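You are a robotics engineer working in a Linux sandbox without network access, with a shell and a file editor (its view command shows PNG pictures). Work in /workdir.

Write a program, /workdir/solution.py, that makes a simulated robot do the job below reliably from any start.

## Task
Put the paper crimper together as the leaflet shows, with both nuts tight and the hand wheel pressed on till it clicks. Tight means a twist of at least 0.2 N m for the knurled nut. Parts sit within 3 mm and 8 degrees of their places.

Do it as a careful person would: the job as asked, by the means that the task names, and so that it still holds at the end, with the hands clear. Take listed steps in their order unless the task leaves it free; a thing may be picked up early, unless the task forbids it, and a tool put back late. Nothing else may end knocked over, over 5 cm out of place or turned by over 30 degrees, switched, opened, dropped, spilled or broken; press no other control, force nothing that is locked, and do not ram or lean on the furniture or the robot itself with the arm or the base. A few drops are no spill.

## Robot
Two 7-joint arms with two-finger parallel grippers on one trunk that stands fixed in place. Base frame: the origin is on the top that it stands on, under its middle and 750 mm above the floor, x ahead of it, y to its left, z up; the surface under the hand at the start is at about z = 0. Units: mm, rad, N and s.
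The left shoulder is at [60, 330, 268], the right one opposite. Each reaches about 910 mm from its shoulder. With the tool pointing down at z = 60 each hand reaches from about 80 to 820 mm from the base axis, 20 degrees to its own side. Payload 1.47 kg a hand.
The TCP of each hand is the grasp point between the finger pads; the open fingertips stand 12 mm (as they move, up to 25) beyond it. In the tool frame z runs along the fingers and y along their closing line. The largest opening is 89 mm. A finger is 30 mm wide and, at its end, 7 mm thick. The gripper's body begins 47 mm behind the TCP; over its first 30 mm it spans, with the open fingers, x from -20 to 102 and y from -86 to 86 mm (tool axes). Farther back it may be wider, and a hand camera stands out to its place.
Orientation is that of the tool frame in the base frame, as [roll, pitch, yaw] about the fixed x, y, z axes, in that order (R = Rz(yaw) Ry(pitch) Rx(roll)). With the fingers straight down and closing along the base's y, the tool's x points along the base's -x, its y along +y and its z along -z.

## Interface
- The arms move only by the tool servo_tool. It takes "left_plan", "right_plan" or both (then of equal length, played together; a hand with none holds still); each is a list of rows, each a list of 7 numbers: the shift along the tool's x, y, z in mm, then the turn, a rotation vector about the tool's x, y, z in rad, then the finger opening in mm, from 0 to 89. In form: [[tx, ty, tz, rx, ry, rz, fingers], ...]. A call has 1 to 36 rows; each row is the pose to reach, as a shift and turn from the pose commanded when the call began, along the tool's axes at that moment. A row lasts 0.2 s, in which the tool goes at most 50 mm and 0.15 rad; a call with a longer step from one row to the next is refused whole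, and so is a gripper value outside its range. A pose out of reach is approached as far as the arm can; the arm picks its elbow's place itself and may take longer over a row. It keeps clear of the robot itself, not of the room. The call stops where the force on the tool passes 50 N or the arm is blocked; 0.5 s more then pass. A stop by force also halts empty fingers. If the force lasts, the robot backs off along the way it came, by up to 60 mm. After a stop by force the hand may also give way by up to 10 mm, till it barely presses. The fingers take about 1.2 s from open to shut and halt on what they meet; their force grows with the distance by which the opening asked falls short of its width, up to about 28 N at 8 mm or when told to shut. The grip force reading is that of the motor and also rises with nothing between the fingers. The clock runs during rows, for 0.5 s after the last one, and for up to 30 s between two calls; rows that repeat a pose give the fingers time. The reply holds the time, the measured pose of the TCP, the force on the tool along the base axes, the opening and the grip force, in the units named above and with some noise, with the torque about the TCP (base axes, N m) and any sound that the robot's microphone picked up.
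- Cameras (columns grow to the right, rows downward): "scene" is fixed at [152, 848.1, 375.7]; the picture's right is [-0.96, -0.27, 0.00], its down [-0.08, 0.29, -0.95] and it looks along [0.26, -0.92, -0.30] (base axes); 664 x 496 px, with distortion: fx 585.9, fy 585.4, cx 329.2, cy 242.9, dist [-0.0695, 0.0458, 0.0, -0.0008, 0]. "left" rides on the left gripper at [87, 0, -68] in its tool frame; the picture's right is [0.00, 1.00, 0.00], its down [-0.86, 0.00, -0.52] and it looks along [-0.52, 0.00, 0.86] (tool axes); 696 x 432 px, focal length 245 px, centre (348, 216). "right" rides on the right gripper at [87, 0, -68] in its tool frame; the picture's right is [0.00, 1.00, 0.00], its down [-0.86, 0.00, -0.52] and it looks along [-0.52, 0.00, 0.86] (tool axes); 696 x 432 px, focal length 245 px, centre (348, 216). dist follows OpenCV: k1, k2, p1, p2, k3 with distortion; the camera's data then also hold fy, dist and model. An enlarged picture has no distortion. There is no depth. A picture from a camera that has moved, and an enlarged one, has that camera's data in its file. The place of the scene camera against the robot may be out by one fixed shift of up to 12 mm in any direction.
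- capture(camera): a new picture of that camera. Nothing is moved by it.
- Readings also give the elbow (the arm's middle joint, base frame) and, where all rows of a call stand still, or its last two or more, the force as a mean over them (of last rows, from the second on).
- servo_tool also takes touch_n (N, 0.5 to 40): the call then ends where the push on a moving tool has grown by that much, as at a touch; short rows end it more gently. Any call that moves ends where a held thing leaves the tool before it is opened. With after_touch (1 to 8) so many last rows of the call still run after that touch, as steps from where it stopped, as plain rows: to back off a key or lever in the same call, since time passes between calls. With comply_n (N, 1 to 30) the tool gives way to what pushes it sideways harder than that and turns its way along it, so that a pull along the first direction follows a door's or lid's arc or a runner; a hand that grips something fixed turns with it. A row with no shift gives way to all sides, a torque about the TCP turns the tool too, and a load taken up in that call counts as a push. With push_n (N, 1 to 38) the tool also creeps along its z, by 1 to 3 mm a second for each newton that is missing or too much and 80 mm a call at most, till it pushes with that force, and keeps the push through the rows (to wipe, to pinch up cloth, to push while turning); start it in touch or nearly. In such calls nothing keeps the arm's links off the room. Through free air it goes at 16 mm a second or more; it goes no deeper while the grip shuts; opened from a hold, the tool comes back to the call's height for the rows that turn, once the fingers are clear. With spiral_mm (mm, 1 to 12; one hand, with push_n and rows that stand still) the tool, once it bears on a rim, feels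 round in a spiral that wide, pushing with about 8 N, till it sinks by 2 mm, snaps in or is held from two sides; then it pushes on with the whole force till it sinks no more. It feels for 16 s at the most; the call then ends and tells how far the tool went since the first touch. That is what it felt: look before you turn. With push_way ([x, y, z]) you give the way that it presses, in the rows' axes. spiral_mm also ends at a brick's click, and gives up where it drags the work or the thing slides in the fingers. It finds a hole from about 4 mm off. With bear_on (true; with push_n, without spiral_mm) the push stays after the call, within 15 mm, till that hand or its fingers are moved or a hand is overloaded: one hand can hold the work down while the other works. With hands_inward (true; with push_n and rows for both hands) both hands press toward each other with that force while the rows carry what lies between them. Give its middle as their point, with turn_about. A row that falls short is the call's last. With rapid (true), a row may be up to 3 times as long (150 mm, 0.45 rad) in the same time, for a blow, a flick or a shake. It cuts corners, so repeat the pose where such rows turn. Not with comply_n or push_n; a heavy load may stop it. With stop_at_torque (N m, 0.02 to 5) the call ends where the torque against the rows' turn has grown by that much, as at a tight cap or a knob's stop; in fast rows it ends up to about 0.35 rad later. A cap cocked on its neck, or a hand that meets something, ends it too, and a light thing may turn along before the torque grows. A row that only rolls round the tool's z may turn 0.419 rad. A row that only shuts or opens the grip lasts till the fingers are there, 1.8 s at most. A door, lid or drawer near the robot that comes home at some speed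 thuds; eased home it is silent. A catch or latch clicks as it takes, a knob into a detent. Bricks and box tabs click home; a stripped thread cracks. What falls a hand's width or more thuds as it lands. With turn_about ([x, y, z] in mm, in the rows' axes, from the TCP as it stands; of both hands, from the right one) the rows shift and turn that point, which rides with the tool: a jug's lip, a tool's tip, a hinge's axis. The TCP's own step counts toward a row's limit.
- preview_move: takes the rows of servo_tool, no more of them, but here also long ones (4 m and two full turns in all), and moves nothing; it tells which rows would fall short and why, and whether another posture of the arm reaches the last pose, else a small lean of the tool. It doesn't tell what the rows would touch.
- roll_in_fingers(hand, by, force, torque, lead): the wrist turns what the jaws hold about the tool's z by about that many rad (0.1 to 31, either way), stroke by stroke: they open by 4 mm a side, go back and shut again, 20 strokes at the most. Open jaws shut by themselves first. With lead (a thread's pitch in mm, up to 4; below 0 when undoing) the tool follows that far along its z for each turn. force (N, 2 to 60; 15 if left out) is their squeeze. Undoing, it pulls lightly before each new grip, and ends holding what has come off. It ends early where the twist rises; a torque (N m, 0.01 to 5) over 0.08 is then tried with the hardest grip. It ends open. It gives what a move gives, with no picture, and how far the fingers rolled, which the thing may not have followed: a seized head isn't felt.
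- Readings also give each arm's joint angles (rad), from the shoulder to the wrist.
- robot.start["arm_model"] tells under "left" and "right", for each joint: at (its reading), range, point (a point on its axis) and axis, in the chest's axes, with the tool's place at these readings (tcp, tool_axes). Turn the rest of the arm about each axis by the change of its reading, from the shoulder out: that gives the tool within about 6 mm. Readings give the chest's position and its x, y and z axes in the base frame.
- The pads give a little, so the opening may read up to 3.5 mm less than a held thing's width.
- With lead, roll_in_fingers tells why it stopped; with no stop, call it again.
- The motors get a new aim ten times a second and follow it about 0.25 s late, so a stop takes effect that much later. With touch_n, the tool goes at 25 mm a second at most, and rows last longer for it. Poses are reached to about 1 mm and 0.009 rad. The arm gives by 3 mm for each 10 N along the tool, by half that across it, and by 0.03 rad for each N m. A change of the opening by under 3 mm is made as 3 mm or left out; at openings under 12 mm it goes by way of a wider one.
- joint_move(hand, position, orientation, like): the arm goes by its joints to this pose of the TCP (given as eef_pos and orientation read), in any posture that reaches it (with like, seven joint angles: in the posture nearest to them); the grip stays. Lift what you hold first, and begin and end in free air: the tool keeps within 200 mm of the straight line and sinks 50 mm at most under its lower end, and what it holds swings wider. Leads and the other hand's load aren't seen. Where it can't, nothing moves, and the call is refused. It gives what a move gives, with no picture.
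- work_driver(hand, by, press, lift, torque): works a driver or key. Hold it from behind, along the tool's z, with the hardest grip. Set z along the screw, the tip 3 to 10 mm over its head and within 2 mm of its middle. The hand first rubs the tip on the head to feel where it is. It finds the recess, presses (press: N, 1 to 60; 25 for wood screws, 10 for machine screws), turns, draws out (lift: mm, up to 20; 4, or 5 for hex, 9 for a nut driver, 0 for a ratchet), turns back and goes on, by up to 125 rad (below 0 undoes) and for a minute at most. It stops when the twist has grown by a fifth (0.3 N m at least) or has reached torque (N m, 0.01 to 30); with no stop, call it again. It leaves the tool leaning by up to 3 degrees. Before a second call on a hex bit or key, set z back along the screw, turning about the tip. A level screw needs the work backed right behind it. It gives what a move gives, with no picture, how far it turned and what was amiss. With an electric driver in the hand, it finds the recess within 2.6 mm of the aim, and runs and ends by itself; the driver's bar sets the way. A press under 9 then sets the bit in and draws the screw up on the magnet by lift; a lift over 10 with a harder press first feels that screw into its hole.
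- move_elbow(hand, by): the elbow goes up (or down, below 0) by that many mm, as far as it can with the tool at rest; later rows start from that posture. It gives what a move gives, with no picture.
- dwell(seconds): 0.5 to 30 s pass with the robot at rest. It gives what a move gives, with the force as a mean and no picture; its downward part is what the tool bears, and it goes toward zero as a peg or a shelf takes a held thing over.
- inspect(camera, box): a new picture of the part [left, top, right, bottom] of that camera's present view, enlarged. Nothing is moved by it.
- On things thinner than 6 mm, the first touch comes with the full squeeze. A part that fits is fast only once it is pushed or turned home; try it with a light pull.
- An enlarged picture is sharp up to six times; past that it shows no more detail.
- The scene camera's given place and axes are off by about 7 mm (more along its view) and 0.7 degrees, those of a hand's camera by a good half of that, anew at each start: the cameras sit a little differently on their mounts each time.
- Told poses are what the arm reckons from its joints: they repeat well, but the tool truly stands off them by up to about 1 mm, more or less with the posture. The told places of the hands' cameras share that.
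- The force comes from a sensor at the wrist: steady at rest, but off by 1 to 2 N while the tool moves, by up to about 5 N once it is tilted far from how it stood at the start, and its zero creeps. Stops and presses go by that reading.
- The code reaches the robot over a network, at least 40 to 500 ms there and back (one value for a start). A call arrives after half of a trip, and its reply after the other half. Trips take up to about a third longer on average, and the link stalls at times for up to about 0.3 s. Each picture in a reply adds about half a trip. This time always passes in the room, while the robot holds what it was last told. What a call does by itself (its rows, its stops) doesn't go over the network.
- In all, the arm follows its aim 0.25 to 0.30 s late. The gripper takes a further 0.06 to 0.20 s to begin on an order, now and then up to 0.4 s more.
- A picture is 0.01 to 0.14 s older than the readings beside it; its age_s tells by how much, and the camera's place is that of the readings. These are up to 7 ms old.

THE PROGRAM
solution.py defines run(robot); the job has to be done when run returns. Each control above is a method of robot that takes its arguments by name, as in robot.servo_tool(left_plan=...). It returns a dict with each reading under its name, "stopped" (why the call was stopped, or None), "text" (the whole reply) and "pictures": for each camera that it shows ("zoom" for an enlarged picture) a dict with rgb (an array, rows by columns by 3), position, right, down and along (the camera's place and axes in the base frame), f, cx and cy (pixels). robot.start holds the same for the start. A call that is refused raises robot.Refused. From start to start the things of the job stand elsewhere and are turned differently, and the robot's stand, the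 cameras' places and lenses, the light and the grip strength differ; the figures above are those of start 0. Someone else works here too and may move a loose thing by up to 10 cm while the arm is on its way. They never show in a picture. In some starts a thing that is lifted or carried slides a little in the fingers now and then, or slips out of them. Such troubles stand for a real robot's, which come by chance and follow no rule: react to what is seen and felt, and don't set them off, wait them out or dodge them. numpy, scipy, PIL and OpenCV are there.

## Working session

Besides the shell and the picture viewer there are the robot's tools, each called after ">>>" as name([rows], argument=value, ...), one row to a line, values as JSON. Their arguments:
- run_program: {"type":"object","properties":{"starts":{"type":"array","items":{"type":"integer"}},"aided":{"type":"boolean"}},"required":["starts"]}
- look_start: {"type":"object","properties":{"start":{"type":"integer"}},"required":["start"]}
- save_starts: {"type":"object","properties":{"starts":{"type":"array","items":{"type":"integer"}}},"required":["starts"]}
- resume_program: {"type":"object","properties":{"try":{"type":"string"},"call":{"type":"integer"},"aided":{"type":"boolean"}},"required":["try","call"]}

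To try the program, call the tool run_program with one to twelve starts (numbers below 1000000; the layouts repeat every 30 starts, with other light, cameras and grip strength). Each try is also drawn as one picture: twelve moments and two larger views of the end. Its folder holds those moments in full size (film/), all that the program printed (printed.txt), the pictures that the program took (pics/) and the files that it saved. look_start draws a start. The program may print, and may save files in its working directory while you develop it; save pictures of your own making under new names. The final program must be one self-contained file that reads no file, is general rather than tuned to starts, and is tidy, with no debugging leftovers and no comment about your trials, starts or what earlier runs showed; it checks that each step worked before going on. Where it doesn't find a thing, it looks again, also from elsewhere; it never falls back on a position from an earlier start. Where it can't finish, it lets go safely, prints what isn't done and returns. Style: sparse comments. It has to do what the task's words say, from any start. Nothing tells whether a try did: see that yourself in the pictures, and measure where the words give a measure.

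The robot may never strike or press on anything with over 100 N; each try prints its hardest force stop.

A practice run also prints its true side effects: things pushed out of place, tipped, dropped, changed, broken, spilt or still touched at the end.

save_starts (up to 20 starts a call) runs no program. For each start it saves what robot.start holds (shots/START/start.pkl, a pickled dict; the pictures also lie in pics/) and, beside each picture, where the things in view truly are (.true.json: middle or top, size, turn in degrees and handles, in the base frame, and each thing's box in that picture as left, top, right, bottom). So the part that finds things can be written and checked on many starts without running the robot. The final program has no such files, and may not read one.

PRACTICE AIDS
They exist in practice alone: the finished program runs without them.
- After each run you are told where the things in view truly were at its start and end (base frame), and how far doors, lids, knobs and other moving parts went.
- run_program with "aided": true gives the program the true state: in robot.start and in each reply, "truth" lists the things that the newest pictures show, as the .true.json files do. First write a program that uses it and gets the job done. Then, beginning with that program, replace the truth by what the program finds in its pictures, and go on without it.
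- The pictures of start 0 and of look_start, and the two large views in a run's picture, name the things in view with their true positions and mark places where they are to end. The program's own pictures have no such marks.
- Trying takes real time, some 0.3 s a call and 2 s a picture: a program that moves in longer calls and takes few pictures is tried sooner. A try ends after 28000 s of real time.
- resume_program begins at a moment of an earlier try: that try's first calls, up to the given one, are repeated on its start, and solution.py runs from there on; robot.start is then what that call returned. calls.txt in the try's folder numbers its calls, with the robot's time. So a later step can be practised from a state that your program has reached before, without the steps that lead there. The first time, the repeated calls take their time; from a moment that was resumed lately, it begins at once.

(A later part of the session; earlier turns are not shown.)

```bash
cd /workdir; cat src/g_job.py | head -420
```

```text
# ---------------------------------------------------------------- the job

SURVEY = [([240, 620, 400], [270, 430, 0]), ([430, 370, 400], [300, 330, 0]),
          ([210, 200, 400], [270, 230, 0]), ([420, 110, 400], [300, 130, 0])]
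ON_FLOOR = [3, 3, 1, 0.005, 0.005, 0.03]
AT_REST = [1.5, 1.5, 0.3, 0.004, 0.004, 0.02]
IN_FINGERS = [2, 1, 2, 0.02, 0.03, 0.02]
ON_SEAT = [1.5, 0.5, 2, 0.02, 0.03, 0.02]
OFFSETS = 1.25 * np.array(list(itertools.product(range(-3, 4), repeat=2)))
SLIDES = [(0, 0), (4, 0), (-4, 0), (0, 4), (0, -3), (-3, 7), (3, 7)]
GOOD_FIT, POOR_FIT = 0.4, 0.3
ATTEMPTS = 16
AXLE_HEIGHT, NUT_ON_STUD, NUT_HOME = 47.7, 138.5, 130.0
PITCH, STROKE, TIGHT, WELL_TIGHT = 1.25, 2.65, 0.23, 0.29


class Seat:
    """A part's place in the frame's axes. Coming in against way, it can first touch at lead from there.
    Farther in, it can be shifted by play to either side."""

    def __init__(self, place, lead, R=np.eye(3), way=Z, play=(1.25, 1.25)):
        self.T, self.lead, self.way, self.play = pose(place, R), lead, way, np.array(play)
        self.sides = np.array([np.cross(Y, way), Y])


def in_slots(z):
    return [Seat([u * SLOT_X, 0, z], POST_TOP + 13 - z) for u in ENDS]


def roller_seat(z, end):
    return Seat([0, 0, z], POST_TOP + 8 - z, np.c_[end * Y, Z, end * X], play=(3.75, 0))


def wheel_seat(end):
    return Seat([end * 80.8, 0, AXLE_HEIGHT], 18, np.c_[end * Y, Z, end * X], end * X)


def on_studs():
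    return [Seat([u * SLOT_X, u * POST_Y, NUT_ON_STUD], STUD_TOP + 9.5 - NUT_ON_STUD) for u in ENDS]


def upward(T):
    """The steepest way up between the fingers."""
    return unit(Z - T[:3, 1] * T[2, 1])


def eyes_around(point, angles, radii, height=310):
    return [np.r_[point[:2], height] + rot(Z * a) @ X * r for a in angles for r in radii]


class Job:
    def __init__(self, robot):
        self.arms = [Arm(robot, "left"), Arm(robot, "right")]
        self.frame, self.table, self.entered = None, None, None
        self.built, self.doubted, self.loose = [], [], {}
        self.stale, self.clicked = True, False

    # what is where

    def parts(self, F):
        return [(kind.shape, F @ seat.T) for kind, seat in self.built]

    def standing(self):
        return [(FRAME, self.frame)] + self.parts(self.frame)

    def ground(self):
        return np.maximum(self.table.ground, np.minimum(relief(FRAME, self.frame), BASE_TOP))

    def room(self, without=None, ahead=(), berth=12):
        hull = self.table.heights()
        if without:
            hull = np.where(cv2.dilate(relief(*without), disc(4)) > 0, self.table.ground, hull)
        known = np.max([self.table.ground] + [relief(*thing) for thing in (*self.standing(), *ahead)], 0)
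        return Room(hull, known, berth)

    def goals(self, kind, seats):
        return [Goal(self.frame @ seat.T @ spin, 0.0, kind.drop, seat) for seat in seats for spin in kind.spins]

    def use(self, arm):
        for other in self.arms:
            if other is not arm:
                other.park()
        return arm

    def arm_near(self, point):
        return self.use(self.arms[int(point[1] < 0)])

    def survey(self):
        """Looks over the whole table with both hands. The first time, it also calibrates their cameras on the frame."""
        views = []
        for arm in self.arms:
            self.use(arm).grip(89)
            wide = [arm.capture() for eye, target in SURVEY if arm.face([arm.outward * eye], arm.outward * target)]
            new = arm.tint is None
            if new:
                arm.tint = np.median([view.hues()[:330:4, ::4].reshape(-1, 3) for view in wide], (0, 1))
            views += wide
            F, close = self.spot_frame(views), []
            for angle in FULL * (np.arange(4) + 0.5) / 4 * arm.outward[1]:
                if arm.face(eyes_around(F[:3, 3], angle + np.array([-0.4, 0, 0.4]), (80, 130)), F[:3, 3] + 60 * Z):
                    views.append(arm.capture())
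                    close.append(arm.look(apply(F, FRAME.corners), 12))
            F, score = self.fit_frame(calibrate(arm, close, F) if new else F, close, COARSE + FINE)
            if score < POOR_FIT:
                arm.tint = None if new else arm.tint
                raise Failed("the frame was not found")
            self.frame = F
        self.table = Table(views)
        self.table.take(FRAME, self.frame)
        overhead = self.table.overhead()
        for arm in self.arms:
            arm.overhead = overhead
        self.loose, self.stale = {kind: self.spots(kind, views) for kind in KINDS}, False

    def fit_frame(self, F, views, reaches, load=(), slack=0.35):
        return fit(FRAME, F, views, reaches, [*self.parts(F), *load], (level(F), np.eye(3), ON_FLOOR), slack)

    def spot_frame(self, views):
        """Where the frame roughly stands: where it was last, or else about where its colour shows."""
        guesses = [pose(np.r_[place, 0], rot(Z * yaw)) for place, yaw in spots(BASE, views)[:1]]
        if self.frame is None and not guesses:
            raise Failed("the frame was not found")
        if self.frame is None:
            return guesses[0]
        F, score = self.fit_frame(self.frame, views, COARSE[2:7], slack=1)
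        if score > GOOD_FIT + 0.1 or not guesses:
            return F
        guess = min((guesses[0] @ turn(Z * a) for a in (0, np.pi)), key=lambda G: apart(G, self.frame)[1])
        starts = [guess @ pose(shift, rot(Z * a)) for shift in [0 * X, *ring(6) * 16] for a in (-0.17, 0, 0.17)]
        fits = [self.fit_frame(start, views, (12, 12, *COARSE[:7]), slack=1) for start in starts]
        return max((F, score), *fits, key=lambda t: t[1])[0]

    def spots(self, kind, views):
        things = self.standing()[0 if kind is PLATE else 1:]
        return spots(kind, views, cv2.dilate(sum((relief(*thing) for thing in things), np.zeros(GRID)), disc(4)))

    def examine(self, kind, place, yaw):
        """Looks at a place from three sides. Gives the pose of the part there, or None, and the wide pictures."""
        arm, heights = self.arm_near(place), self.room().heights
        target = np.r_[place, self.ground()[cells(place)] + 13]
        outward = np.arctan2(*(place - arm.shoulder[:2])[::-1])
        wide, close = [], []
        for angle in outward + np.array([-2.1, 0, 2.1]):
            eyes = eyes_around(target, angle + np.linspace(-0.8, 0.8, 5), (100, 170))
            rays = np.linspace(target, eyes, 60)[6:]
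            hidden = (heights[cells(rays)] > rays[..., 2]).sum(0)
            if arm.face([eye for eye, n in zip(eyes, hidden) if n <= hidden.min()], target) or arm.face(eyes, target):
                wide.append(arm.capture())
                close.append(arm.look(target + np.vstack([np.eye(3), -np.eye(3)]) * kind.shape.radius, 12))
                self.table.carve(wide[-1])
        if len(close) < 2:
            return None, wide
        T, score = locate(kind, close, place, yaw, self.ground(), self.standing())
        for spot in self.loose[IDLER][:1] if kind is DRIVE else ():
            neighbour, agreement = locate(IDLER, wide, *spot, self.ground())
            if agreement > GOOD_FIT:
                self.table.take(TOP_ROLLER, neighbour)
                self.table.put(TOP_ROLLER, neighbour)
        return (T if score > GOOD_FIT else None), wide

    def find(self, kind):
        """Yields the poses of loose parts of a kind. Where one is gone, it looks round about, then everywhere."""
        for again in range(2):
            if again:
                self.survey()
            queue, tried = self.loose[kind][:3], []
            while queue and len(tried) < 5:
                place, yaw = queue.pop(0)
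                tried.append(place)
                T, wide = self.examine(kind, place, yaw)
                if T is not None:
                    yield T
                elif wide:
                    self.forget(place)
                    known = tried + [spot for spot, _ in queue]
                    fresh = [s for s in self.spots(kind, wide) if np.linalg.norm(s[0] - place) < 160
                             and np.linalg.norm(known - s[0], axis=1).min() > 8]
                    queue = fresh[:1] + queue

    def forget(self, place, radius=20):
        for kind, found in self.loose.items():
            self.loose[kind] = [spot for spot in found if np.linalg.norm(spot[0] - place) > radius]

    def see_frame(self, arm):
        """Fits the frame anew as this hand sees it from where it is, if it sees enough of it."""
        load = [(arm.kind.shape, arm.T @ arm.held)] if arm.kind else []
        view = arm.look(apply(self.frame, FRAME.corners))
        edges = view.match(FRAME, self.frame, 1, self.parts(self.frame) + load)
        if not edges or len(edges[0]) < 50:
            return
        F, score = self.fit_frame(self.frame, [view], CLOSE, load)
        if score < 0.6:
            wider, again = self.fit_frame(self.frame, [view], COARSE + FINE, load)
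            F, score = (wider, again) if again > score + 0.03 else (F, score)
        if score < POOR_FIT:
            raise Lost("the frame is not where it was")
        self.frame = F

    def see_load(self, arm):
        """Fits the part in the fingers anew. It may have slid, but the picture must clearly bear that out."""
        shape, T, axes, others = arm.kind.shape, arm.T @ arm.held, arm.T[:3, :3], self.standing()
        view, fits = arm.look(apply(T, shape.corners), 8), []
        for (x, z), angle in itertools.product(SLIDES, (0, -0.15, 0.15)):
            start = nudged(T, np.r_[axes @ [x, 0, z], axes[:, 1] * angle])
            found, score = fit(shape, start, [view], CLOSE, others, (start, axes, IN_FINGERS))
            fits.append((support(shape, found, view, others) * (1 - np.dot(apart(found, T), [0.025, 1.5])), score, found))
        _, score, found = max(fits, key=lambda t: t[0])
        if score < POOR_FIT:
            raise Failed(f"the {arm.kind.name} sits badly in the fingers")
        arm.held = arm.likeliest_hold(inv(view.tool) @ found)

    def see_stub(self, arm, seat):
        """Centres the wheel's seat on the stub, which has some play in the slots."""
        D = next(self.frame @ s.T for kind, s in self.built if kind is DRIVE)
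        others = [(WHEEL, arm.T @ arm.held)] + [thing for thing in self.standing() if thing[0] is not DRIVE_ROLLER]
        D, score = fit(DRIVE_ROLLER, D, [arm.look(apply(D, [0, 0, 72]), 22)], NEAR[2:] + FINE[2:], others,
                       (D, self.frame[:3, :3], [1, 1, 0.3, 0.01, 0.003, 0.01]))
        tip = apply(inv(self.frame) @ D, [0, 0, 82])
        if score > POOR_FIT:
            seat.T[1:3, 3] = np.clip(tip[1:], [-1.5, AXLE_HEIGHT - 1], [1.5, AXLE_HEIGHT + 1])

    def fit_seated(self, kind, seat, views):
        """The pose of a part on or near its seat, or None."""
        T, axes, others = self.frame @ seat.T, self.frame[:3, :3], self.standing()
        starts = [T, shifted(T, axes @ seat.way * 7)]
        if kind.shape.radius > 50:
            starts += [nudged(T, np.r_[axes @ [u * 2.5, 0, 3.5], axes @ Y * -u * 0.07]) for u in ENDS]
        if kind is HAND_WHEEL:
            starts = [start @ turn(Z * a) for start in starts for a in np.arange(4) * FULL / 48]
        fits = [fit(kind.shape, start, views, CLOSE, others, (start, axes, ON_SEAT)) for start in starts]
        found, score = max(fits, key=lambda t: t[1] - 0.01 * apart(T, t[0])[0])
        return found if score > POOR_FIT and overlap(kind, found, views, others) > 0.15 else None

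    def see_seated(self, kind, seat):
        """Looks at a seat from two or more of the sides that show most of it. Gives the part's pose, or None."""
        def in_sight(eye):
            points, facing, _ = kind.shape.edges(apply(inv(T), eye))
            return np.mean(cover(self.standing(), apply(T, points[facing]), eye) == 0)

        T, views = self.frame @ seat.T, []
        arm = self.use(min(self.arms, key=lambda arm: arm.parked))
        eyes = sorted(eyes_around(T[:3, 3], np.arange(12) * FULL / 12, [170], 290), key=in_sight)
        while eyes:
            eye, before = eyes.pop(), self.frame
            if not arm.face([eye], T[:3, 3]):
                continue
            eyes = [other for other in eyes if np.linalg.norm(other - eye) > 100]
            self.see_frame(arm)
            for view in views:
                view.carry(self.frame @ inv(before))
            views.append(arm.look(apply(self.frame @ seat.T, kind.shape.corners), 12))
            if len(views) > 1 or not eyes:
                found = self.fit_seated(kind, seat, views[-2:])
                if found is not None:
                    return found
        return None

    def askew(self, kind, seat, T):
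        T = inv(self.frame) @ T
        shift, tilt = T[:3, 3] - seat.T[:3, 3], np.linalg.norm(T[:3, 2] - seat.T[:3, 2])
        if kind.shape.radius > 50:
            return abs(shift[0]) > 1.9 or np.linalg.norm(shift) > 2.9 or tilt > 0.04
        return not self.clicked if kind is HAND_WHEEL else np.linalg.norm(shift) > 4

    # moving a part

    def plan(self, kind, T, seats, shifts=0, berth=12):
        """A grasp that takes the part to a seat, else one that first lays it down more handily."""
        room, goals = self.room((kind.shape, T), berth=berth), self.goals(kind, seats)
        direct = room.search(self.arms, kind, T, goals)
        if direct and direct.cost < 5.5:
            return direct
        places = room.clearings(self.table.ground, T[:2, 3])
        options = [(direct.cost, direct)] if direct else []
        for rank, rest in enumerate(kind.rests[:3]):
            rests = resting_goals(kind, kind.ups([rest]), places)
            for _ in range(3):
                plan = room.search(self.arms, kind, T, rests)
                onward = plan and room.search(self.arms, kind, kind.tidied(plan.goal.T), goals)
                if plan:
                    cost = max(plan.cost, onward.cost) + 1 if onward else plan.cost + (5 + 1.5 * rank) * (1 + shifts)
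                    options.append((cost + 3 * kind.smooth, plan))
                if not plan or rank > 1 or onward and onward.cost < 4.5:
                    break
                rests = [goal for goal in rests if not alike(goal.T, plan.goal.T, 40, 0.9)]
        if options:
            return min(options, key=lambda option: option[0])[1]
        plan = room.search(self.arms, kind, T, resting_goals(kind, [T[2, :3]], places), rough=True)
        return self.plan(kind, T, seats, shifts, berth - 5) if plan is None and berth > 5 else plan

    def pick(self, kind, T, plan, out=Z):
        """Takes the part at T and draws it clear along out."""
        arm, P = self.use(plan.arm), T @ plan.tool
        way = upward(P)
        arm.travel(shifted(P, way * 50))
        arm.grip(plan.width + plan.gap)
        arm.reach(shifted(P, way * 50))
        views, others = [arm.look(apply(T, kind.shape.corners), 10)], self.standing()
        found, score = fit(kind.shape, T, views, CLOSE, others, (T, np.eye(3), AT_REST))
        if score < POOR_FIT or apart(found, T)[0] > 4 or overlap(kind, found, views, others) < 0.15:
            raise Failed("it is no longer where it was")
        P = found @ plan.tool
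        arm.spurned.append(P)
        if not arm.move(shifted(P, way * 8), P, step=(5, 2.5), touch_n=6) and between(P, arm.aim)[2] > 2.5:
            raise Failed("something is in the fingers' way")
        arm.reach(shifted(P, way * max(0.0, 0.4 * (arm.force[2] - 3))), 3)
        arm.grip(0)
        if not (12 if plan.rough else plan.width - 4) < arm.opening < plan.width + 3:
            arm.grip(plan.width + plan.gap)
            raise Failed("the fingers did not close on it")
        arm.spurned.pop()
        arm.kind, arm.held, arm.origin = kind, inv(arm.T) @ found, found
        arm.width = round(arm.opening + 0.5) if plan.rough else plan.width
        arm.held[1, 3] = inv(plan.tool)[1, 3]
        arm.taken = arm.held
        self.table.take(kind.shape, T)
        self.forget(T[:2, 3], kind.shape.radius * 0.9)
        clear = shifted(arm.aim, out * 20)
        arm.move(clear, arm.raised(clear), step=(7, 30))

    def release(self, arm):
        arm.grip(arm.width + GAPS[1] + 1)
        clear = shifted(arm.aim, upward(arm.aim) * 30)
        arm.move(clear, arm.raised(clear), step=(12, 35))
        arm.grip(70)

    def set_down(self, arm, goals, blind=False):
        kind, room = arm.kind, self.room()
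        arm.travel(room.best_goal(arm, goals)[0].T @ inv(arm.held))
        if not blind:
            self.see_load(arm)
        goal, lift = room.best_goal(arm, goals)
        P = shifted(goal.T, Z * max(lift, 0.5)) @ inv(arm.held)
        arm.reach(shifted(P, Z * 45))
        if not arm.move(shifted(P, Z * 12), P, step=(5, 2), touch_n=5):
            if between(P, arm.T)[2] > 16:
                self.table.put(WHEEL, goal.T)
                arm.spurned.append(P)
                raise Failed("something lies where it was to go")
            arm.move(shifted(P, Z * max(0.5, between(P, arm.T)[2] - 2)), step=3)
        self.release(arm)
        self.table.put(kind.shape, goal.T)
        length = goal.T[:3, np.ptp(kind.shape.corners, axis=0).argmax()]
        self.loose[kind].insert(0, (apply(goal.T, kind.shape.middle)[:2], np.arctan2(length[1], length[0])))

    def line_up(self, arm, seats):
        """Brings the held part high over a seat. Gives the seat, the part's turn on it and how far it will drop."""
        goal, _ = self.room().best_goal(arm, self.goals(arm.kind, seats))
        seat = self.entered = goal.seat
        for _ in range(3):
            arm.travel(self.before(arm, seat, inv(self.frame @ seat.T) @ goal.T, seat.lead + 6))
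            self.see_load(arm)
            self.see_frame(arm)
            goal, lift = self.room().best_goal(arm, self.goals(arm.kind, [seat]))
            spin = inv(self.frame @ seat.T) @ goal.T
            if alike(arm.T, arm.raised(self.before(arm, seat, spin, seat.lead + 6)), 40, 0.4):
                break
        return seat, spin, max(lift, 0.7)

    def before(self, arm, seat, spin, distance, offset=(0, 0)):
        """The tool's pose that has the held part that far before its seat."""
        return self.frame @ shifted(seat.T, seat.way * distance + offset @ seat.sides) @ spin @ inv(arm.held)

    def offsets(self, arm, seat):
        """Sideways shifts to try, likeliest first: a picture tells least along its line of sight."""
        sight = seat.sides @ self.frame[:3, :3].T @ arm.T[:3, :3] @ arm.sight()
        doubt = np.linalg.inv(np.eye(2) + 3 * np.outer(sight, sight))
        return sorted(OFFSETS, key=lambda offset: offset @ doubt @ offset)[:21]

    def insert(self, arm, seats):
        """Brings the held part before a seat, lines it up by sight, and feels it in."""
        def at(distance, offset=(0, 0)):
            return self.before(arm, seat, spin, distance, offset)

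        seat, spin, gap = self.line_up(arm, seats)
        arm.reach(shifted(at(seat.lead + 6), Z * 40), 8, touch_n=9)
        if arm.kind is HAND_WHEEL:
            self.see_frame(arm)
            self.see_stub(arm, seat)
        arm.reach(at(seat.lead + 6), 5, touch_n=7)
        try:
            if arm.kind is HAND_WHEEL:
                arm.heard = ""
                self.press(arm, at, self.feel_in(arm, seat, at, 5))
            else:
                self.feel_in(arm, seat, at, gap)
        except Failed:
            if arm.kind:
                arm.move(at(seat.lead + 8), step=5)
            raise
        self.release(arm)

    def feel_in(self, arm, seat, at, gap):
        """Goes in up to gap before the seat, shifting sideways where the part touches. Gives the shift that worked."""
        shifts = self.offsets(arm, seat)
        queue, start, inside = [shifts[0]] + shifts, seat.lead + 4, False
            if n < 2:
                self.see_load(arm)
                if arm.kind is not HAND_WHEEL:
                    self.see_frame(arm)
            offset = queue.pop(0)
            arm.move(at(start, offset), step=4)
            marks = np.maximum([start - 12, min(start - 12, gap + 9), gap], gap)
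            went = arm.move(*(at(d, offset) for d in marks), step=(1.6, 5, 2), touch_n=7)
            left = between(at(0), arm.T)[:3] @ self.frame[:3, :3] @ seat.way
            if left < gap + 2:
                if not went:
                    arm.move(at(max(left, gap) + 0.5, offset), step=2)
                return offset
            if left < seat.lead - 6 and not inside:
                queue, inside = [offset + shift for shift in shifts if (np.abs(shift) <= seat.play).all()], True
            if not queue:
                raise Lost("it does not go in")
            start = min(left + 5, seat.lead + 4)
            arm.move(at(start, offset), step=4)

    def press(self, arm, at, offset):
```

```bash
cd /workdir; sed -n 420,620p src/g_job.py; ls runs/034_start71 | head; cat dev/stats.py
```

```text
    def press(self, arm, at, offset):
        """Pushes the wheel on until it clicks. Should the frame slide first, it holds better against a brisk push."""
        for distance in [*np.arange(-1.5, -13.6, -1.5), -19, -25]:
            brisk = distance < -15
            if brisk:
                arm.move(at(distance + 20, offset), step=5)
            arm.move(at(distance, offset), step=21 if brisk else 1.5)
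            push = np.linalg.norm(arm.force)
            self.clicked = "snap" in arm.heard or "click" in arm.heard
            if self.clicked:
                return arm.move(at(distance + push / 4, offset), step=1.5)
            if push > 32:
                break
        raise Lost("it did not click")

    def over_nut(self, seat):
        """Brings the open fingers down round the nut on a stud."""
        def over(z, yaw):
            return pose(apply(self.frame, [*seat.T[:2, 3], z]) + Z * (fingertip(26) - 2), rot(Z * yaw) @ DOWN)

        def ease(option):
            posture = option[0].posture(over(NUT_ON_STUD, option[1]))
            return posture.strain + 0.3 * abs(posture.joints[6]) + 0.3 * option[0].parked

        arm, yaw = min(itertools.product(self.arms, np.arange(16) * FULL / 16), key=ease)
        self.use(arm).travel(over(NUT_ON_STUD, yaw))
        arm.grip(38)
        arm.reach(over(NUT_ON_STUD + 35, yaw))
        self.see_frame(arm)
        arm.reach(over(seat.T[2, 3], yaw), 5, touch_n=7)
        return arm

    def take_nut(self, arm):
        """Takes a fresh grip on the nut with the wrist wound back. Gives the torque's reading at rest."""
        arm.grip(36)
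        arm.spin(-STROKE - arm.joints[6])
        arm.lift_elbow()
        rest = arm.torque[2]
        arm.grip(0)
        if abs(arm.opening - 26.4) > 3:
            arm.grip(38)
            self.entered = None
            raise Lost("it is not on its stud")
        return rest

    def tighten(self, seat):
        """Runs a nut down in long strokes until it binds, then turns it on in small steps, reading the twist."""
        arm, loose, twist = self.over_nut(seat), seat.T[2, 3] > NUT_HOME, 0.0
        for stroke in range(16):
            rest = self.take_nut(arm)
            if loose:
                if stroke == 0:
                    arm.move(shifted(arm.aim, -Z), step=1)
                loose = arm.spin(STROKE - arm.joints[6], PITCH, stop_at_torque=0.15)
                continue
            for _ in range(20):
                arm.spin(0.06)
                twist = max(twist, arm.torque[2] - rest)
                if twist > WELL_TIGHT:
                    break
            if twist > TIGHT:
                seat.T[2, 3] = NUT_HOME
                break
            loose = twist < 0.1
        arm.width = 30
        self.release(arm)
        if twist < TIGHT:
            raise Failed("it did not come tight")

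    def recover(self):
        """Lifts both hands clear and puts what they hold back, or else on a free place."""
        for arm in self.arms:
            arm.rise()
            if arm.kind:
                self.entered, origin = None, arm.origin
                with suppress(Failed):
                    self.see_load(arm)
                places = self.room().clearings(self.table.ground, arm.T[:2, 3])
                if apply(origin, arm.kind.shape.corners)[:, 2].min() < BASE_TOP + 3:
                    goals = [Goal(origin, -2.0, 6.0, None), *resting_goals(arm.kind, [origin[2, :3]], places)]
                else:
                    goals = resting_goals(arm.kind, arm.kind.ups(arm.kind.rests), places)
                self.set_down(arm, goals, blind=True)

    def fetch(self, kind, seats):
        """Finds a part, lays it more handily as often as needed, and brings it to a seat."""
        for shifts in range(5):
            plans = ((T, self.plan(kind, T, seats, shifts)) for T in self.find(kind))
            T, plan = next((pair for pair in plans if pair[1]), (None, None))
            if plan is None:
                raise Hopeless(f"no {kind.name} lies where it can be taken")
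            self.pick(kind, T, plan)
            if plan.goal.seat:
                return self.insert(plan.arm, seats)
            self.set_down(plan.arm, [plan.goal], plan.rough)
        raise Failed("it does not come to lie handily")

    def reseat(self, kind, seat, T):
        """Takes a part that sits askew out again and puts it in afresh. A nut is left to be turned again."""
        if kind is KNURLED_NUT:
            seat.T[2, 3] = max(NUT_HOME, (inv(self.frame) @ T)[2, 3])
        elif plan := self.room().search(self.arms, kind, kind.tidied(T), self.goals(kind, [seat])):
            self.pick(kind, kind.tidied(T), plan, self.frame[:3, :3] @ seat.way)
            self.insert(plan.arm, [seat])

    def install(self, kind, seats):
        """Puts one part of a kind on one of the seats, which it takes from the list."""
        doubts = 0
        for _ in range(ATTEMPTS):
            try:
                self.recover()
                if self.stale:
                    self.survey()
                if self.entered is None:
                    self.fetch(kind, seats)
                seat = self.entered
                if kind is KNURLED_NUT:
                    self.tighten(seat)
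                T = self.see_seated(kind, seat)
                if T is None and not (self.clicked or kind is KNURLED_NUT):
                    self.entered = None
                    raise Lost("it is not seen on its seat")
                if T is not None and self.askew(kind, seat, T):
                    doubts += 1
                    if doubts < 4:
                        self.reseat(kind, seat, T)
                        continue
                    self.doubted.append(kind.name)
                self.entered = None
                self.built.append((kind, seat))
                return seats.remove(seat)
            except Failed as why:
                print(f"{kind.name}: {why}")
                self.stale |= isinstance(why, Lost)
        raise Hopeless(f"the {kind.name} could not be fitted")

    def retighten(self):
        """The first nut may have slackened as the second drew the plate down."""
        seat = next(seat for kind, seat in self.built if kind is KNURLED_NUT)
        for _ in range(2):
            try:
                self.recover()
                return self.tighten(seat)
            except Failed as why:
                print(f"nut: {why}")
        self.doubted.append(KNURLED_NUT.name)

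    def stub_end(self):
        """The end of the frame where the wheel will be easier to put on."""
        ahead = [(BRIDGE, self.frame @ pose(Z * POST_TOP))] + [(NUT, self.frame @ seat.T) for seat in on_studs()]
        place = self.room().clearings(self.table.ground, [300, 200])[0][0]
        T = HAND_WHEEL.standing(np.eye(3), place)
        room = self.room(ahead=ahead)

        def cost(end):
            plan = room.search(self.arms, HAND_WHEEL, T, self.goals(HAND_WHEEL, [wheel_seat(end)]))
            return plan.cost if plan else 100 - end * self.frame[0, 0]
        return min(ENDS, key=cost)

    def prepare(self):
        for _ in range(3):
            try:
                for arm in self.arms:
                    arm.move(shifted(arm.aim, Z * max(5, 340 - arm.aim[2, 3])))
                return self.survey()
            except Failed as why:
                print(f"frame: {why}")
        raise Hopeless("the frame was not found")

    def assemble(self, todo):
        self.prepare()
        end = self.stub_end()
        seats = {BEARING_BLOCK: in_slots(27), DRIVE: [roller_seat(AXLE_HEIGHT, end)], IDLER: [roller_seat(77, 1)],
                 PRESSURE_BLOCK: in_slots(97.5), PLATE: [Seat(Z * POST_TOP, STUD_TOP - POST_TOP)],
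                 KNURLED_NUT: on_studs(), HAND_WHEEL: [wheel_seat(end)]}
        while todo:
            if todo[0] is HAND_WHEEL:
                self.retighten()
            self.install(todo[0], seats[todo[0]])
            todo.pop(0)

    def finish(self):
        for action in [self.recover] * 4 + [arm.park for arm in self.arms]:
            try:
                action()
            except Failed as why:
                print(why)


def run(robot):
    job = Job(robot)
    todo = [BEARING_BLOCK] * 2 + [DRIVE, IDLER] + [PRESSURE_BLOCK] * 2 + [PLATE] + [KNURLED_NUT] * 2 + [HAND_WHEEL]
    try:
        job.assemble(todo)
        print("The crimper is together." + "".join(f" The {name} may not sit right." for name in job.doubted))
    except Hopeless as why:
        print(f"Stopped: {why}. Not fitted:", ", ".join(kind.name for kind in todo))
    job.finish()
calls.txt
film
film.png
log.txt
printed.txt
solution.py
import glob,re,sys,collections
import numpy as np
np.set_printoptions(precision=2,suppress=True,linewidth=200)
S=collections.defaultdict(list); N=[]
for f in sorted(glob.glob(f'/workdir/runs/{sys.argv[1]}_*/log.txt')):
    L=open(f).read().split('\n'); P=[]; touches=collections.Counter(); cur=None
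    for l in L:
        m=re.search(r'(SEATED|ASKEW) (.*) ov (\S+) (\S+) \[([^\]]*)\] tilt (\S+)',l)
        if m: S[m[2]].append([float(m[3]),float(m[4]),*map(float,m[5].split()),float(m[6])])
        m=re.search(r'press \[.*\] F \[.*\] (\S+) M',l)
        if m: P.append(m[1])
        if "'heard': 'snap'" in l or 'click' in l: P.append('SNAP')
        m=re.search(r'frame (\S+) .* n (\d+)',l)
        if m and m[1][0]=='0': N.append((float(m[1]),int(m[2])))
        m=re.search(r'locate (\w+)',l)
        if m: cur=m[1][:3]
        if 'as was asked' in l: touches[cur]+=1
    print(f.split('/')[-2][4:],' '.join(P),dict(touches),L[-2].split('real')[-1])
for k,v in S.items():
    v=np.array(v); print(k,len(v),'min',v.min(0),'max',v.max(0))
N=np.array(N); print('frame score pct',np.percentile(N[:,0],[0,1,5,50]),'n',np.percentile(N[:,1],[0,1,5,50]))
```

```bash
cd /workdir; cat src/c_arm.py; cat dev/log.py
```

```text
# ---------------------------------------------------------------- the arms

CAMERA = pose([86.6, 0, -67.5], np.c_[Y, [-0.856, 0, -0.517], [-0.517, 0, 0.856]])
UPPER_ARM, FOREARM = np.array([52.5, 0, 293]), np.array([-77.5, 0, 342.5])
HAND = skin([*finger_boxes(38), *BODY_BOXES], 18)
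TRAVEL_HEIGHT = 250
MOST_STRAIN = 1.45

Posture = namedtuple("Posture", "strain joints elbow wrist")


def untwisted(q):
    """Like joint angles, with the upper arm's roll taken over by the shoulder."""
    return np.r_[q[0] + q[2] * np.cos(q[1]), q[1], 0, q[3:]]


class Arm:
    def __init__(self, robot, side):
        self.robot, self.side = robot, side
        model = robot.start["arm_model"][side]
        self.limits = np.array(model["range"])
        self.shoulder = np.array(robot.start["chest position"]) + model["point"][0]
        self.outward = np.array([1, np.sign(self.shoulder[1]), 1])
        self.mirror = np.where(np.arange(7) % 2, 1, np.sign(model["axis"][0][2]))
        self.mount, self.tint, self.heard = np.eye(4), None, ""
        self.read(robot.start)
        self.aim, self.asked = self.T, 89.0
        self.kind, self.width, self.held, self.taken, self.origin = None, 0.0, None, None, None
        self.parked, self.spurned, self.overhead = False, [], np.full(GRID, TRAVEL_HEIGHT)

    def call(self, control, **arguments):
        try:
            return self.read(getattr(self.robot, control)(**arguments))
        except self.robot.Refused as why:
            raise Failed(f"{control} was refused: {why}") from None

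    def read(self, reply):
        def get(name):
            return np.array(reply[f"{self.side}_{name}"], float)
        self.T = pose(get("eef_pos"), Rotation.from_euler("xyz", get("orientation")).as_matrix())
        self.joints, self.opening = get("joint angles"), float(get("opening"))
        self.force, self.torque, self.elbow = get("ft_force"), get("torque"), get("elbow")
        self.heard += reply.get("heard") or ""
        return reply

    def postures(self, T):
        """Joint angles, elbow and wrist for each of a range of angles of the last joint."""
        q7 = np.linspace(-2.9, 2.9, 59)
        R6 = T[:3, :3] @ rz(np.pi - q7)
        wrist = T[:3, 3] - 150 * T[:3, 2] + R6 @ [76, 0, -97]
        d = wrist - self.shoulder
        a, b = np.linalg.norm(UPPER_ARM), np.linalg.norm(FOREARM)
        with np.errstate(invalid="ignore"):
            q4 = (np.arccos(((d * d).sum(1) - a * a - b * b) / (2 * a * b))
                  + np.arctan2(UPPER_ARM[0], UPPER_ARM[2]) - np.arctan2(FOREARM[0], FOREARM[2]))
            v = ry(-q4) @ UPPER_ARM + FOREARM
            d6 = np.einsum("nij,ni->nj", R6, d)
            q6 = np.arctan2(-d6[:, 0], d6[:, 2]) - np.arccos(v[:, 2] / np.hypot(d6[:, 0], d6[:, 2]))
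        R5 = R6 @ ry(-q6)
        d5 = np.einsum("nij,ni->nj", R5, d) * np.sign(v[:, :1])
        q5 = -np.arctan2(d5[:, 1], d5[:, 0])
        R3 = R5 @ rz(-q5) @ ry(-q4)
        w = np.where(R3[:, 2, 0] < 0, 1, -1)
        q = np.c_[np.arctan2(w * R3[:, 1, 2], w * R3[:, 0, 2]), w * np.arccos(np.clip(R3[:, 2, 2], -1, 1)),
                  np.arctan2(w * R3[:, 2, 1], -w * R3[:, 2, 0]), q4, q5, q6, q7]
        return q * self.mirror, self.shoulder + R3 @ UPPER_ARM, wrist

    def crowding(self, R, origins):
        """For each place of the tool, what it costs to be that near to the arms' columns or the mast between them."""
        x, y, z = np.moveaxis(HAND @ R.T + np.reshape(origins, (-1, 1, 3)), 2, 0)
        column = np.hypot(x - self.shoulder[0], np.abs(y) - abs(self.shoulder[1])) - 85 - 6 * (z < 45)
        room = np.minimum(column, np.hypot(x, y) - 70).min(1)
        return np.where(room > 0, 0.1 * np.maximum(12 - room, 0), np.inf)

    def posture(self, T):
        """The easiest posture for a pose. Its strain is infinite where there is none."""
        q, elbow, wrist = self.postures(T)
        room = np.minimum(q - self.limits[:, 0], self.limits[:, 1] - q).min(1)
        strain = (4 * np.maximum(0.3 - room, 0) + np.maximum(540 - elbow[:, 2], 0) / 150
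                  + 0.3 * np.abs(q[:, 4]) + 2 * np.maximum(0.5 - q[:, 5], 0))
        strain[~((room > 0.03) & (q[:, 5] > 0.15) & (elbow[:, 2] > 300) & (wrist[:, 2] > 130))] = np.inf
        i = strain.argmin()
        return Posture(strain[i], q[i], elbow[i], wrist[i])

    def spurns(self, T):
        """How often the arm has failed at or above this pose."""
        return sum(alike(shifted(T, Z * (P[2, 3] - T[2, 3])), P, 30, 0.2) for P in self.spurned)

    def rows(self, targets, steps):
        rows, last, back = [], self.aim, inv(self.aim)
        for target, step in zip(targets, steps):
            d = between(last, target)
            n = max(1, int(np.ceil(max(np.linalg.norm(d[:3]) / step, np.linalg.norm(d[3:]) / 0.13))))
            for k in range(1, n + 1):
                T = back @ nudged(last, d * k / n)
                rows.append([*map(float, T[:3, 3]), *map(float, rotvec(T[:3, :3])), self.asked])
            last = target
        return rows

    def play(self, rows, **options):
        return self.call("servo_tool", **{self.side + "_plan": rows}, **options)

    def note_aim(self, aim):
        """Rows count from the commanded pose, which the arm meets only to half a step."""
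        give = 0.6 + 0.3 * np.linalg.norm(self.force), 0.005 + 0.03 * np.linalg.norm(self.torque)
        bound = np.repeat(give, 3)
        self.aim = nudged(self.T, np.clip(between(self.T, aim), -bound, bound))

    def check_load(self):
        if self.kind and self.opening < self.width - 5:
            self.call("dwell", seconds=0.7)
            self.width = self.opening
            if self.opening < 8:
                self.kind = None
                raise Lost("it slipped out of the fingers")

    def sight(self):
        """The camera's line of sight to the held part, in the tool's axes."""
        return unit(self.held[:3, 3] - CAMERA[:3, 3])

    def likeliest_hold(self, seen):
        """One picture tells little of distance. For that, lean on how the part was taken, and that it slides downward."""
        def unlikely(slide):
            error = moved - slide
            return (error @ error - (error @ ray) ** 2) / 0.7 ** 2 + (error @ ray / 1.5) ** 2 + 4 * slide.any()

        ray, moved = self.sight(), seen[:3, 3] - self.taken[:3, 3]
        downs = [-unit(T[2, :3] * [1, 0, 1]) for T in (self.T, self.origin @ inv(self.taken))]
        slide = min([np.zeros(3)] + [down * d for down in downs for d in np.arange(3, 8.1, 0.5)], key=unlikely)
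        return shifted(seen, -0.7 * ((moved - slide) @ ray) * ray)

    def move(self, *targets, step=30, **options):
        """Goes in straight lines through the poses, step mm a row. Tells whether nothing stopped it."""
        steps = np.broadcast_to(step, len(targets)).astype(float)
        while len(rows := self.rows(targets, steps)) > 35 and steps.min() < 45:
            steps = np.minimum(steps * 1.1, 45)
        start, stopped = self.aim, self.play(rows + rows[-1:], **options)["stopped"]
        if not stopped:
            self.note_aim(targets[-1])
        elif "row's line" in stopped:
            d = between(start, targets[-1])
            self.note_aim(nudged(start, d * (between(start, self.T)[:3] @ d[:3]) / max(d[:3] @ d[:3], 1e-6)))
        else:
            self.aim = self.T
        self.check_load()
        return not stopped

    def reach(self, T, step=30, **options):
        self.move(T, step=step, **options)
        if not alike(self.T, T, 3, 0.04):
            self.spurned.append(T)
            raise Lost(f"the {self.side} hand fell short")

    def grip(self, opening):
        self.asked = float(np.clip(opening, 0, 89))
        self.kind = self.kind if opening == 0 else None
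        self.play([[0.0] * 6 + [self.asked]] * 3)

    def spin(self, angle, lead=0.0, **options):
        """Rolls the tool about its own axis, advancing by lead in a turn."""
        n = int(abs(angle) / 0.41) + 1
        rows = [[0.0, 0.0, float(lead * a / FULL), 0.0, 0.0, float(a), self.asked] for a in np.linspace(0, angle, n + 1)[1:]]
        aim, stopped = self.aim, self.play(rows, **options)["stopped"]
        self.note_aim(self.T if stopped else aim @ pose(Z * lead * angle / FULL, rot(Z * angle)))
        return not stopped

    def lift_elbow(self):
        if self.elbow[2] < 420:
            with suppress(Failed):
                self.call("move_elbow", hand=self.side, by=float(540 - self.elbow[2]))
                self.note_aim(self.aim)

    def raised(self, T, toward=None):
        """The pose, lifted until the hand and its load pass over everything there, or on the way to another pose."""
        points = np.vstack([HAND, apply(self.held, self.kind.shape.corners)]) if self.kind else HAND
        way = T[:3, 3] if toward is None else np.linspace(T[:3, 3], toward[:3, 3], 12)
        return shifted(T, Z * max(0, self.overhead[cells(way)].max() - apply(T, points)[:, 2].min()))

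    def rise(self, toward=None):
        up = self.raised(self.aim, toward)
        if up[2, 3] > self.aim[2, 3] + 5:
            self.move(up, step=40)

    def swing(self, T, like):
        """Goes to a pose by the joints. Tells whether the robot found a way."""
        angles = Rotation.from_matrix(T[:3, :3]).as_euler("xyz")
        try:
            self.call("joint_move", hand=self.side, position=T[:3, 3].tolist(), orientation=angles.tolist(), like=like.tolist())
        except Failed:
            return False
        self.note_aim(T)
        self.check_load()
        if not alike(self.T, T, 5, 0.06):
            raise Failed(f"the {self.side} arm stopped on its way")
        return True

    def bearing(self, T):
        return np.arctan2(*(T[:2, 3] - self.shoulder[:2])[::-1])

    def easy(self, bearing, reach, roll):
        """A high, upright pose with its joint angles, that far from the column and with the last joint near roll."""
        place = np.r_[self.shoulder[:2], 380] + rot(Z * bearing) @ X * reach
        poses = [self.raised(pose(place, R @ DOWN)) for R in rz(np.arange(24) * FULL / 24)]
        options = [(T, untwisted(posture.joints)) for T in poses if (posture := self.posture(T)).strain < 1]
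        return min(options, key=lambda option: abs(option[1][6] - roll))

    def travel(self, T):
        """Goes up, and over to above the pose: at once where the robot finds a way, else by easy stopovers."""
        self.rise(T)
        self.parked, posture = False, self.posture(T)
        like = untwisted(posture.joints if posture.strain < np.inf else self.joints)
        ends = [self.bearing(T), 370, like[6]], [self.bearing(self.T), 370, self.joints[6]]
        over = self.raised(T, self.T)
        stops = [(over, like)] + [self.easy(*stop) for stop in np.linspace(*ends, 3)]
        while stops:
            reached = next((i for i, stop in enumerate(stops) if self.swing(*stop)), None)
            if reached is None:
                self.move(stops[-1][0])
            stops = stops[:-1 if reached is None else reached]
        if not alike(self.T, over, 5, 0.06):
            self.spurned.append(T)
            raise Failed(f"the {self.side} arm finds no way there")

    def face(self, eyes, target):
        """Brings the camera to one of the eyes, looking at the target. Tells whether it got there."""
        options = []
        for eye, roll in itertools.product(eyes, np.arange(16) * FULL / 16):
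            T = self.raised(pose(eye, align(Z, unit(target - eye)) @ rot(Z * roll)) @ inv(CAMERA))
            posture = self.posture(T)
            if T[2, 2] < -0.6 and posture.strain < 2 and self.crowding(T[:3, :3], T[:3, 3]) == 0:
                options.append((posture.strain + 2.5 * T[2, 2] + 0.05 * np.abs(posture.joints - self.joints).max(), T))
        for _, T in sorted(options, key=lambda option: option[0])[:12:3]:
            try:
                self.travel(T)
                return True
            except Failed:
                continue
        return False

    def park(self):
        """Stretches out to its own side, which keeps the elbow out of the other arm's way too."""
        if not self.parked:
            self.travel(self.easy(0.9 * self.outward[1], 450, self.joints[6])[0])
            self.parked = True

    def capture(self):
        return View(self.robot.capture(camera=self.side)["pictures"][self.side], self)

    def look(self, points, border=8.0):
        """An enlarged picture that holds the points."""
        q = apply(inv(self.T @ CAMERA @ self.mount), np.reshape(points, (-1, 3)))
        depth = np.maximum(q[:, 2:], 30)
        uv, size = 245 * q[:, :2] / depth + [348, 216], np.array([696, 432])
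        scale = np.clip(((np.ptp(uv, axis=0) + 490 * border / depth.mean()) / size).max(), 1 / 6, 1)
        half = size * scale / 2
        mid = np.clip((uv.min(0) + uv.max(0)) / 2, half, size - half)
        box = np.r_[mid - half, mid + half].round().astype(int).tolist()
        return View(self.robot.inspect(camera=self.side, box=box)["pictures"]["zoom"], self)


# ======== dev logging
import pickle, time, os
np.set_printoptions(precision=1, suppress=True, linewidth=200)
_S = dict(n=0, t=0, k=0, d=0, truth=[], fits=[])
def fmt(T): return f"{T[:3,3].round(1)}{np.degrees(rotvec(T[:3,:3])).round(0)}"
def say(*a): print(f"#{_S['n']} {_S['t']:.0f}s" + '  ' * _S['d'], *a, file=_LOG, flush=True)
_LOG = open('log.txt', 'w'); _print = print
def print(*a, **k):
    _print(*a, **k)
    if 'file' not in k: _print('>>>', *a, file=_LOG, flush=True)
class Spy:
    def __init__(s, r): s.r = r; s.start = r.start; s.Refused = r.Refused
    def __getattr__(s, name):
        f = getattr(s.r, name)
        def g(**k):
            _S['n'] += 1
            try: r = f(**k)
            except s.Refused as e: say('  REFUSED', name, str(e)[:20], np.array(k.get('position'))); raise
            _S['t'] = r.get('time_s', _S['t'])
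            if r.get('truth'): _S['truth'] = r['truth']
            h = k.get('hand') or ('left' if 'left_plan' in k else 'right')
            ex = {a: (v[:90] if isinstance(v, str) else v) for a, v in r.items() if not a.startswith(('left', 'right', 'chest')) and a not in ('text', 'time_s', 'pictures', 'truth', 'stops so far', 'head pan, tilt') and v}
            ex = {a: (v[8:20] + v[-22:] if a == 'stopped' and 'row' in v else v) for a, v in ex.items() if not a.startswith('stopped in')}
            if h + '_elbow' in r and r[h + '_elbow'][2] < _S.get('low', 400) - 15: _S['low'] = r[h + '_elbow'][2]; say('LOW ELBOW', name, h, np.array(r[h + '_elbow']))
            if name == 'move_elbow': say('elbow', np.array(r[h + '_elbow']), np.array(r[h + '_eef_pos']))
            if h + '_grip_force' in r: _S['grip'] = max(_S.get('grip', 0), r[h + '_grip_force'])
            if _S.get('press') and name == 'servo_tool': say('   press', np.array(r[h + '_eef_pos']), 'F', np.array(r[h + '_ft_force']), f"{np.linalg.norm(r[h + '_ft_force'][:2]):.1f}", 'M', np.array(r[h + '_torque']) * 100)
            if ex: say('  !', name, ex, np.array(r.get(h + '_eef_pos')), 'F', np.array(r.get(h + '_ft_force')), 'op', r.get(h + '_opening'))
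            return r
        return g
def _draw(name, shape, T, views, others=()):
    ims = []
    for v in views:
        im = v.rgb[:, :, ::-1].copy(); M = v.match(shape, T, 1, others)
        if M is not None:
            for p, w in zip(v.project(M[0])[0], M[4]): cv2.circle(im, tuple(int(round(x)) for x in p), 1, (255, 0, 255) if w < 1 else (0, 0, 255), -1)
        ims.append(cv2.resize(im, (696, 432)))
    cv2.imwrite(f"v{_S['n']:04d}_{name}.jpg", np.hstack(ims), [cv2.IMWRITE_JPEG_QUALITY, 80])
_fit = fit
def fit(shape, T, views, reaches=NEAR, others=(), prior=None, slack=0.35):
    r = _fit(shape, T, views, reaches, others, prior, slack); _S['fits'].append((shape, r[0], views, others, r[1], T)); return r
def _best(name):
    if not _S['fits']: return ''
    f = max(_S['fits'], key=lambda f: f[4]); _draw(name, *f[:4]); return f'{f[4]:.2f}'
def _wrap(cls, name, before=None, after=None):
    f = getattr(cls, name)
    def g(self, *a, **k):
        x = before(self, *a, **k) if before else None
        _S['d'] += 1; _S['fits'] = []
        try: r = f(self, *a, **k)
        except Failed as e: _S['d'] -= 1; say(name, 'FAILED', e, _best(name + '_fail')); _S['fits'] = []; raise
        _S['d'] -= 1
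        if after: after(self, r, x, *a, **k)
        return r
    setattr(cls, name, g)
def _lean(P): return round(np.degrees(np.arccos(np.clip(-P[2, 2], -1, 1))))
def _heat(job, name):
    cv2.imwrite(f"v{_S['n']:04d}_{name}.png", cv2.applyColorMap((np.sqrt(np.clip(job.room().heights / 180, 0, 1)) * 255).astype(np.uint8), cv2.COLORMAP_TURBO)[::-1, ::-1])
_loc = locate
def locate(kind, views, place, yaw, ground, others=()):
    T, s = _loc(kind, views, place, yaw, ground, others); _draw('locate', kind.shape, T, views, others)
    say('locate', kind.name, place, '->', fmt(T), 'up', T[2, :3].round(2), f'{s:.2f}', len(views)); return T, s
def _survey(s, r, x):
    say('survey', fmt(s.frame), [between(np.eye(4), a.mount)[:3] for a in s.arms], {k.name[:3]: [p.astype(int).tolist() for p, _ in v[:4]] for k, v in s.loose.items()}); _heat(s, 'survey')
_wrap(Job, 'survey', None, _survey)
def _plan(s, p, x, kind, T, *a):
    if p is None: say('plan NONE'); _heat(s, 'none'); pickle.dump((s.table.bare, s.table.ground, s.frame, T, kind.name, [(k.name, q.T) for k, q in s.built]), open(f"none{_S['n']}.pk", 'wb')); return
    say(f"plan {'ROUGH ' * p.rough}{p.arm.side} c{p.cost:.1f} w{p.width:.0f} g{p.gap:.0f} {_lean(T @ p.tool)}>{_lean(p.goal.T @ p.tool)}", 'seat' if p.goal.seat else p.goal.T[:3, 3])
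_wrap(Job, 'plan', None, _plan)
_wrap(Job, 'pick', None, lambda s, r, x, k, T, p, *a: say('picked', 'ov', _S['ov'], _best('pick'), 'op', p.arm.opening, 'held', between(inv(p.tool), p.arm.held)[:3], 'F', p.arm.force))
def _dm(A, B): d = between(A, B); return f"{d[:3]}{np.degrees(d[3:])}"
_wrap(Job, 'see_load', lambda s, a: a.held, lambda s, r, x, a: say('load', _best('load'), _dm(x, a.held), 'raw', _S['raw'], 'net', _S['net']))
_wrap(Job, 'see_frame', lambda s, a: s.frame, lambda s, r, x, a: say('frame', _best('frame'), _dm(x, s.frame), 'n', len((_S['view'].match(FRAME, s.frame, 1, s.parts(s.frame)) or [[]])[0])))
_wrap(Job, 'see_stub', None, lambda s, r, x, a, seat: say('stub', _best('stub'), seat.T[:3, 3]))
_fs = Job.fit_seated
def _fit_seated(s, k, seat, views):
    _S['fits'] = []; T = _fs(s, k, seat, views); fs = [f for f in _S['fits'] if f[0] is k.shape]
    f = max(fs, key=lambda f: f[4]) if T is None else next(f for f in fs if f[1] is T)
    _draw('seated', *f[:4]); M = inv(s.frame) @ f[1]
    say('NOT SEEN' if T is None else 'ASKEW' if s.askew(k, seat, T) else 'SEATED', k.name, 'ov', _S['ov'], f'{f[4]:.2f}', M[:3, 3] - seat.T[:3, 3], f'tilt {np.linalg.norm(M[:3, 2] - seat.T[:3, 2]):.3f}', [round(f[4], 2) for f in fs[:4]])
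    return T
Job.fit_seated = _fit_seated
_wrap(Job, 'release', lambda s, a: say('release', a.kind and fmt(inv(s.frame) @ a.T @ a.held), 'F', a.force, 'lean', _lean(a.T)))
for _n in ('insert', 'set_down', 'tighten', 'press', 'reseat'): _wrap(Job, _n, lambda s, *a, _n=_n, **k: say(_n))
_wrap(Job, 'stub_end', None, lambda s, r, x: say('end', r))
_run = run
def run(robot):
    t0 = time.time(); _run(Spy(robot)); say('real', round(time.time() - t0), 'cpu', round(time.process_time()), 'grip', _S['grip'])
_ov = overlap
def overlap(kind, T, views, others):
    r = _ov(kind, T, views, others); _S['ov'] = round(r, 2); return r

_look = Arm.look
def _lk(self, *a):
    _S['view'] = v = _look(self, *a); return v
Arm.look = _lk
def _pack(v): return dict(rgb=cv2.imencode('.jpg', v.rgb, [cv2.IMWRITE_JPEG_QUALITY, 95])[1], told=v.told, f=v.f, centre=v.centre, mount=v.arm.mount, tint=v.arm.tint, opening=v.arm.opening, side=v.arm.side)
_sl = Job.see_load
def _see_load(s, arm):
    before, kind = arm.held, arm.kind
    try: _sl(s, arm)
    finally:
        with open('loads.pk', 'ab') as f: pickle.dump((_S['n'], kind.name, _pack(_S['view']), before, arm.held, s.frame, [(k.name, q.T) for k, q in s.built], arm.origin), f)
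        _draw('load', kind.shape, _S['view'].tool @ arm.held, [_S['view']])
Job.see_load = _see_load
_pr = Job.press
def _press(s, arm, *a):
    _S['press'] = 1
    try:
        _pr(s, arm, *a)
    finally: _S['press'] = 0
Job.press = _press
_lh = Arm.likeliest_hold
def _likely(s, seen):
    r = _lh(s, seen); _S['raw'] = seen[:3, 3] - s.taken[:3, 3]; _S['net'] = r[:3, 3] - s.taken[:3, 3]; return r
Arm.likeliest_hold = _likely
_tr = Arm.travel
def _travel(s, T):
    _tr(s, T)
    if abs(s.joints[2]) > 1.6 or abs(s.joints[4]) > 1.8: say('ODD', s.side, s.joints)
Arm.travel = _travel
_sp = Arm.spin
def _spin(s, a, *k, **o):
    r = _sp(s, a, *k, **o)
    if a == 0.06: _S.setdefault('tw', []).append(s.torque[2])
    elif _S.get('tw'): say('twist', _S.pop('tw'))
    return r
Arm.spin = _spin
_rel = Job.release
def _release(s, a):
    if _S.get('tw'): say('twist', np.array(_S.pop('tw')) * 100)
    _rel(s, a)
Job.release = _release
```

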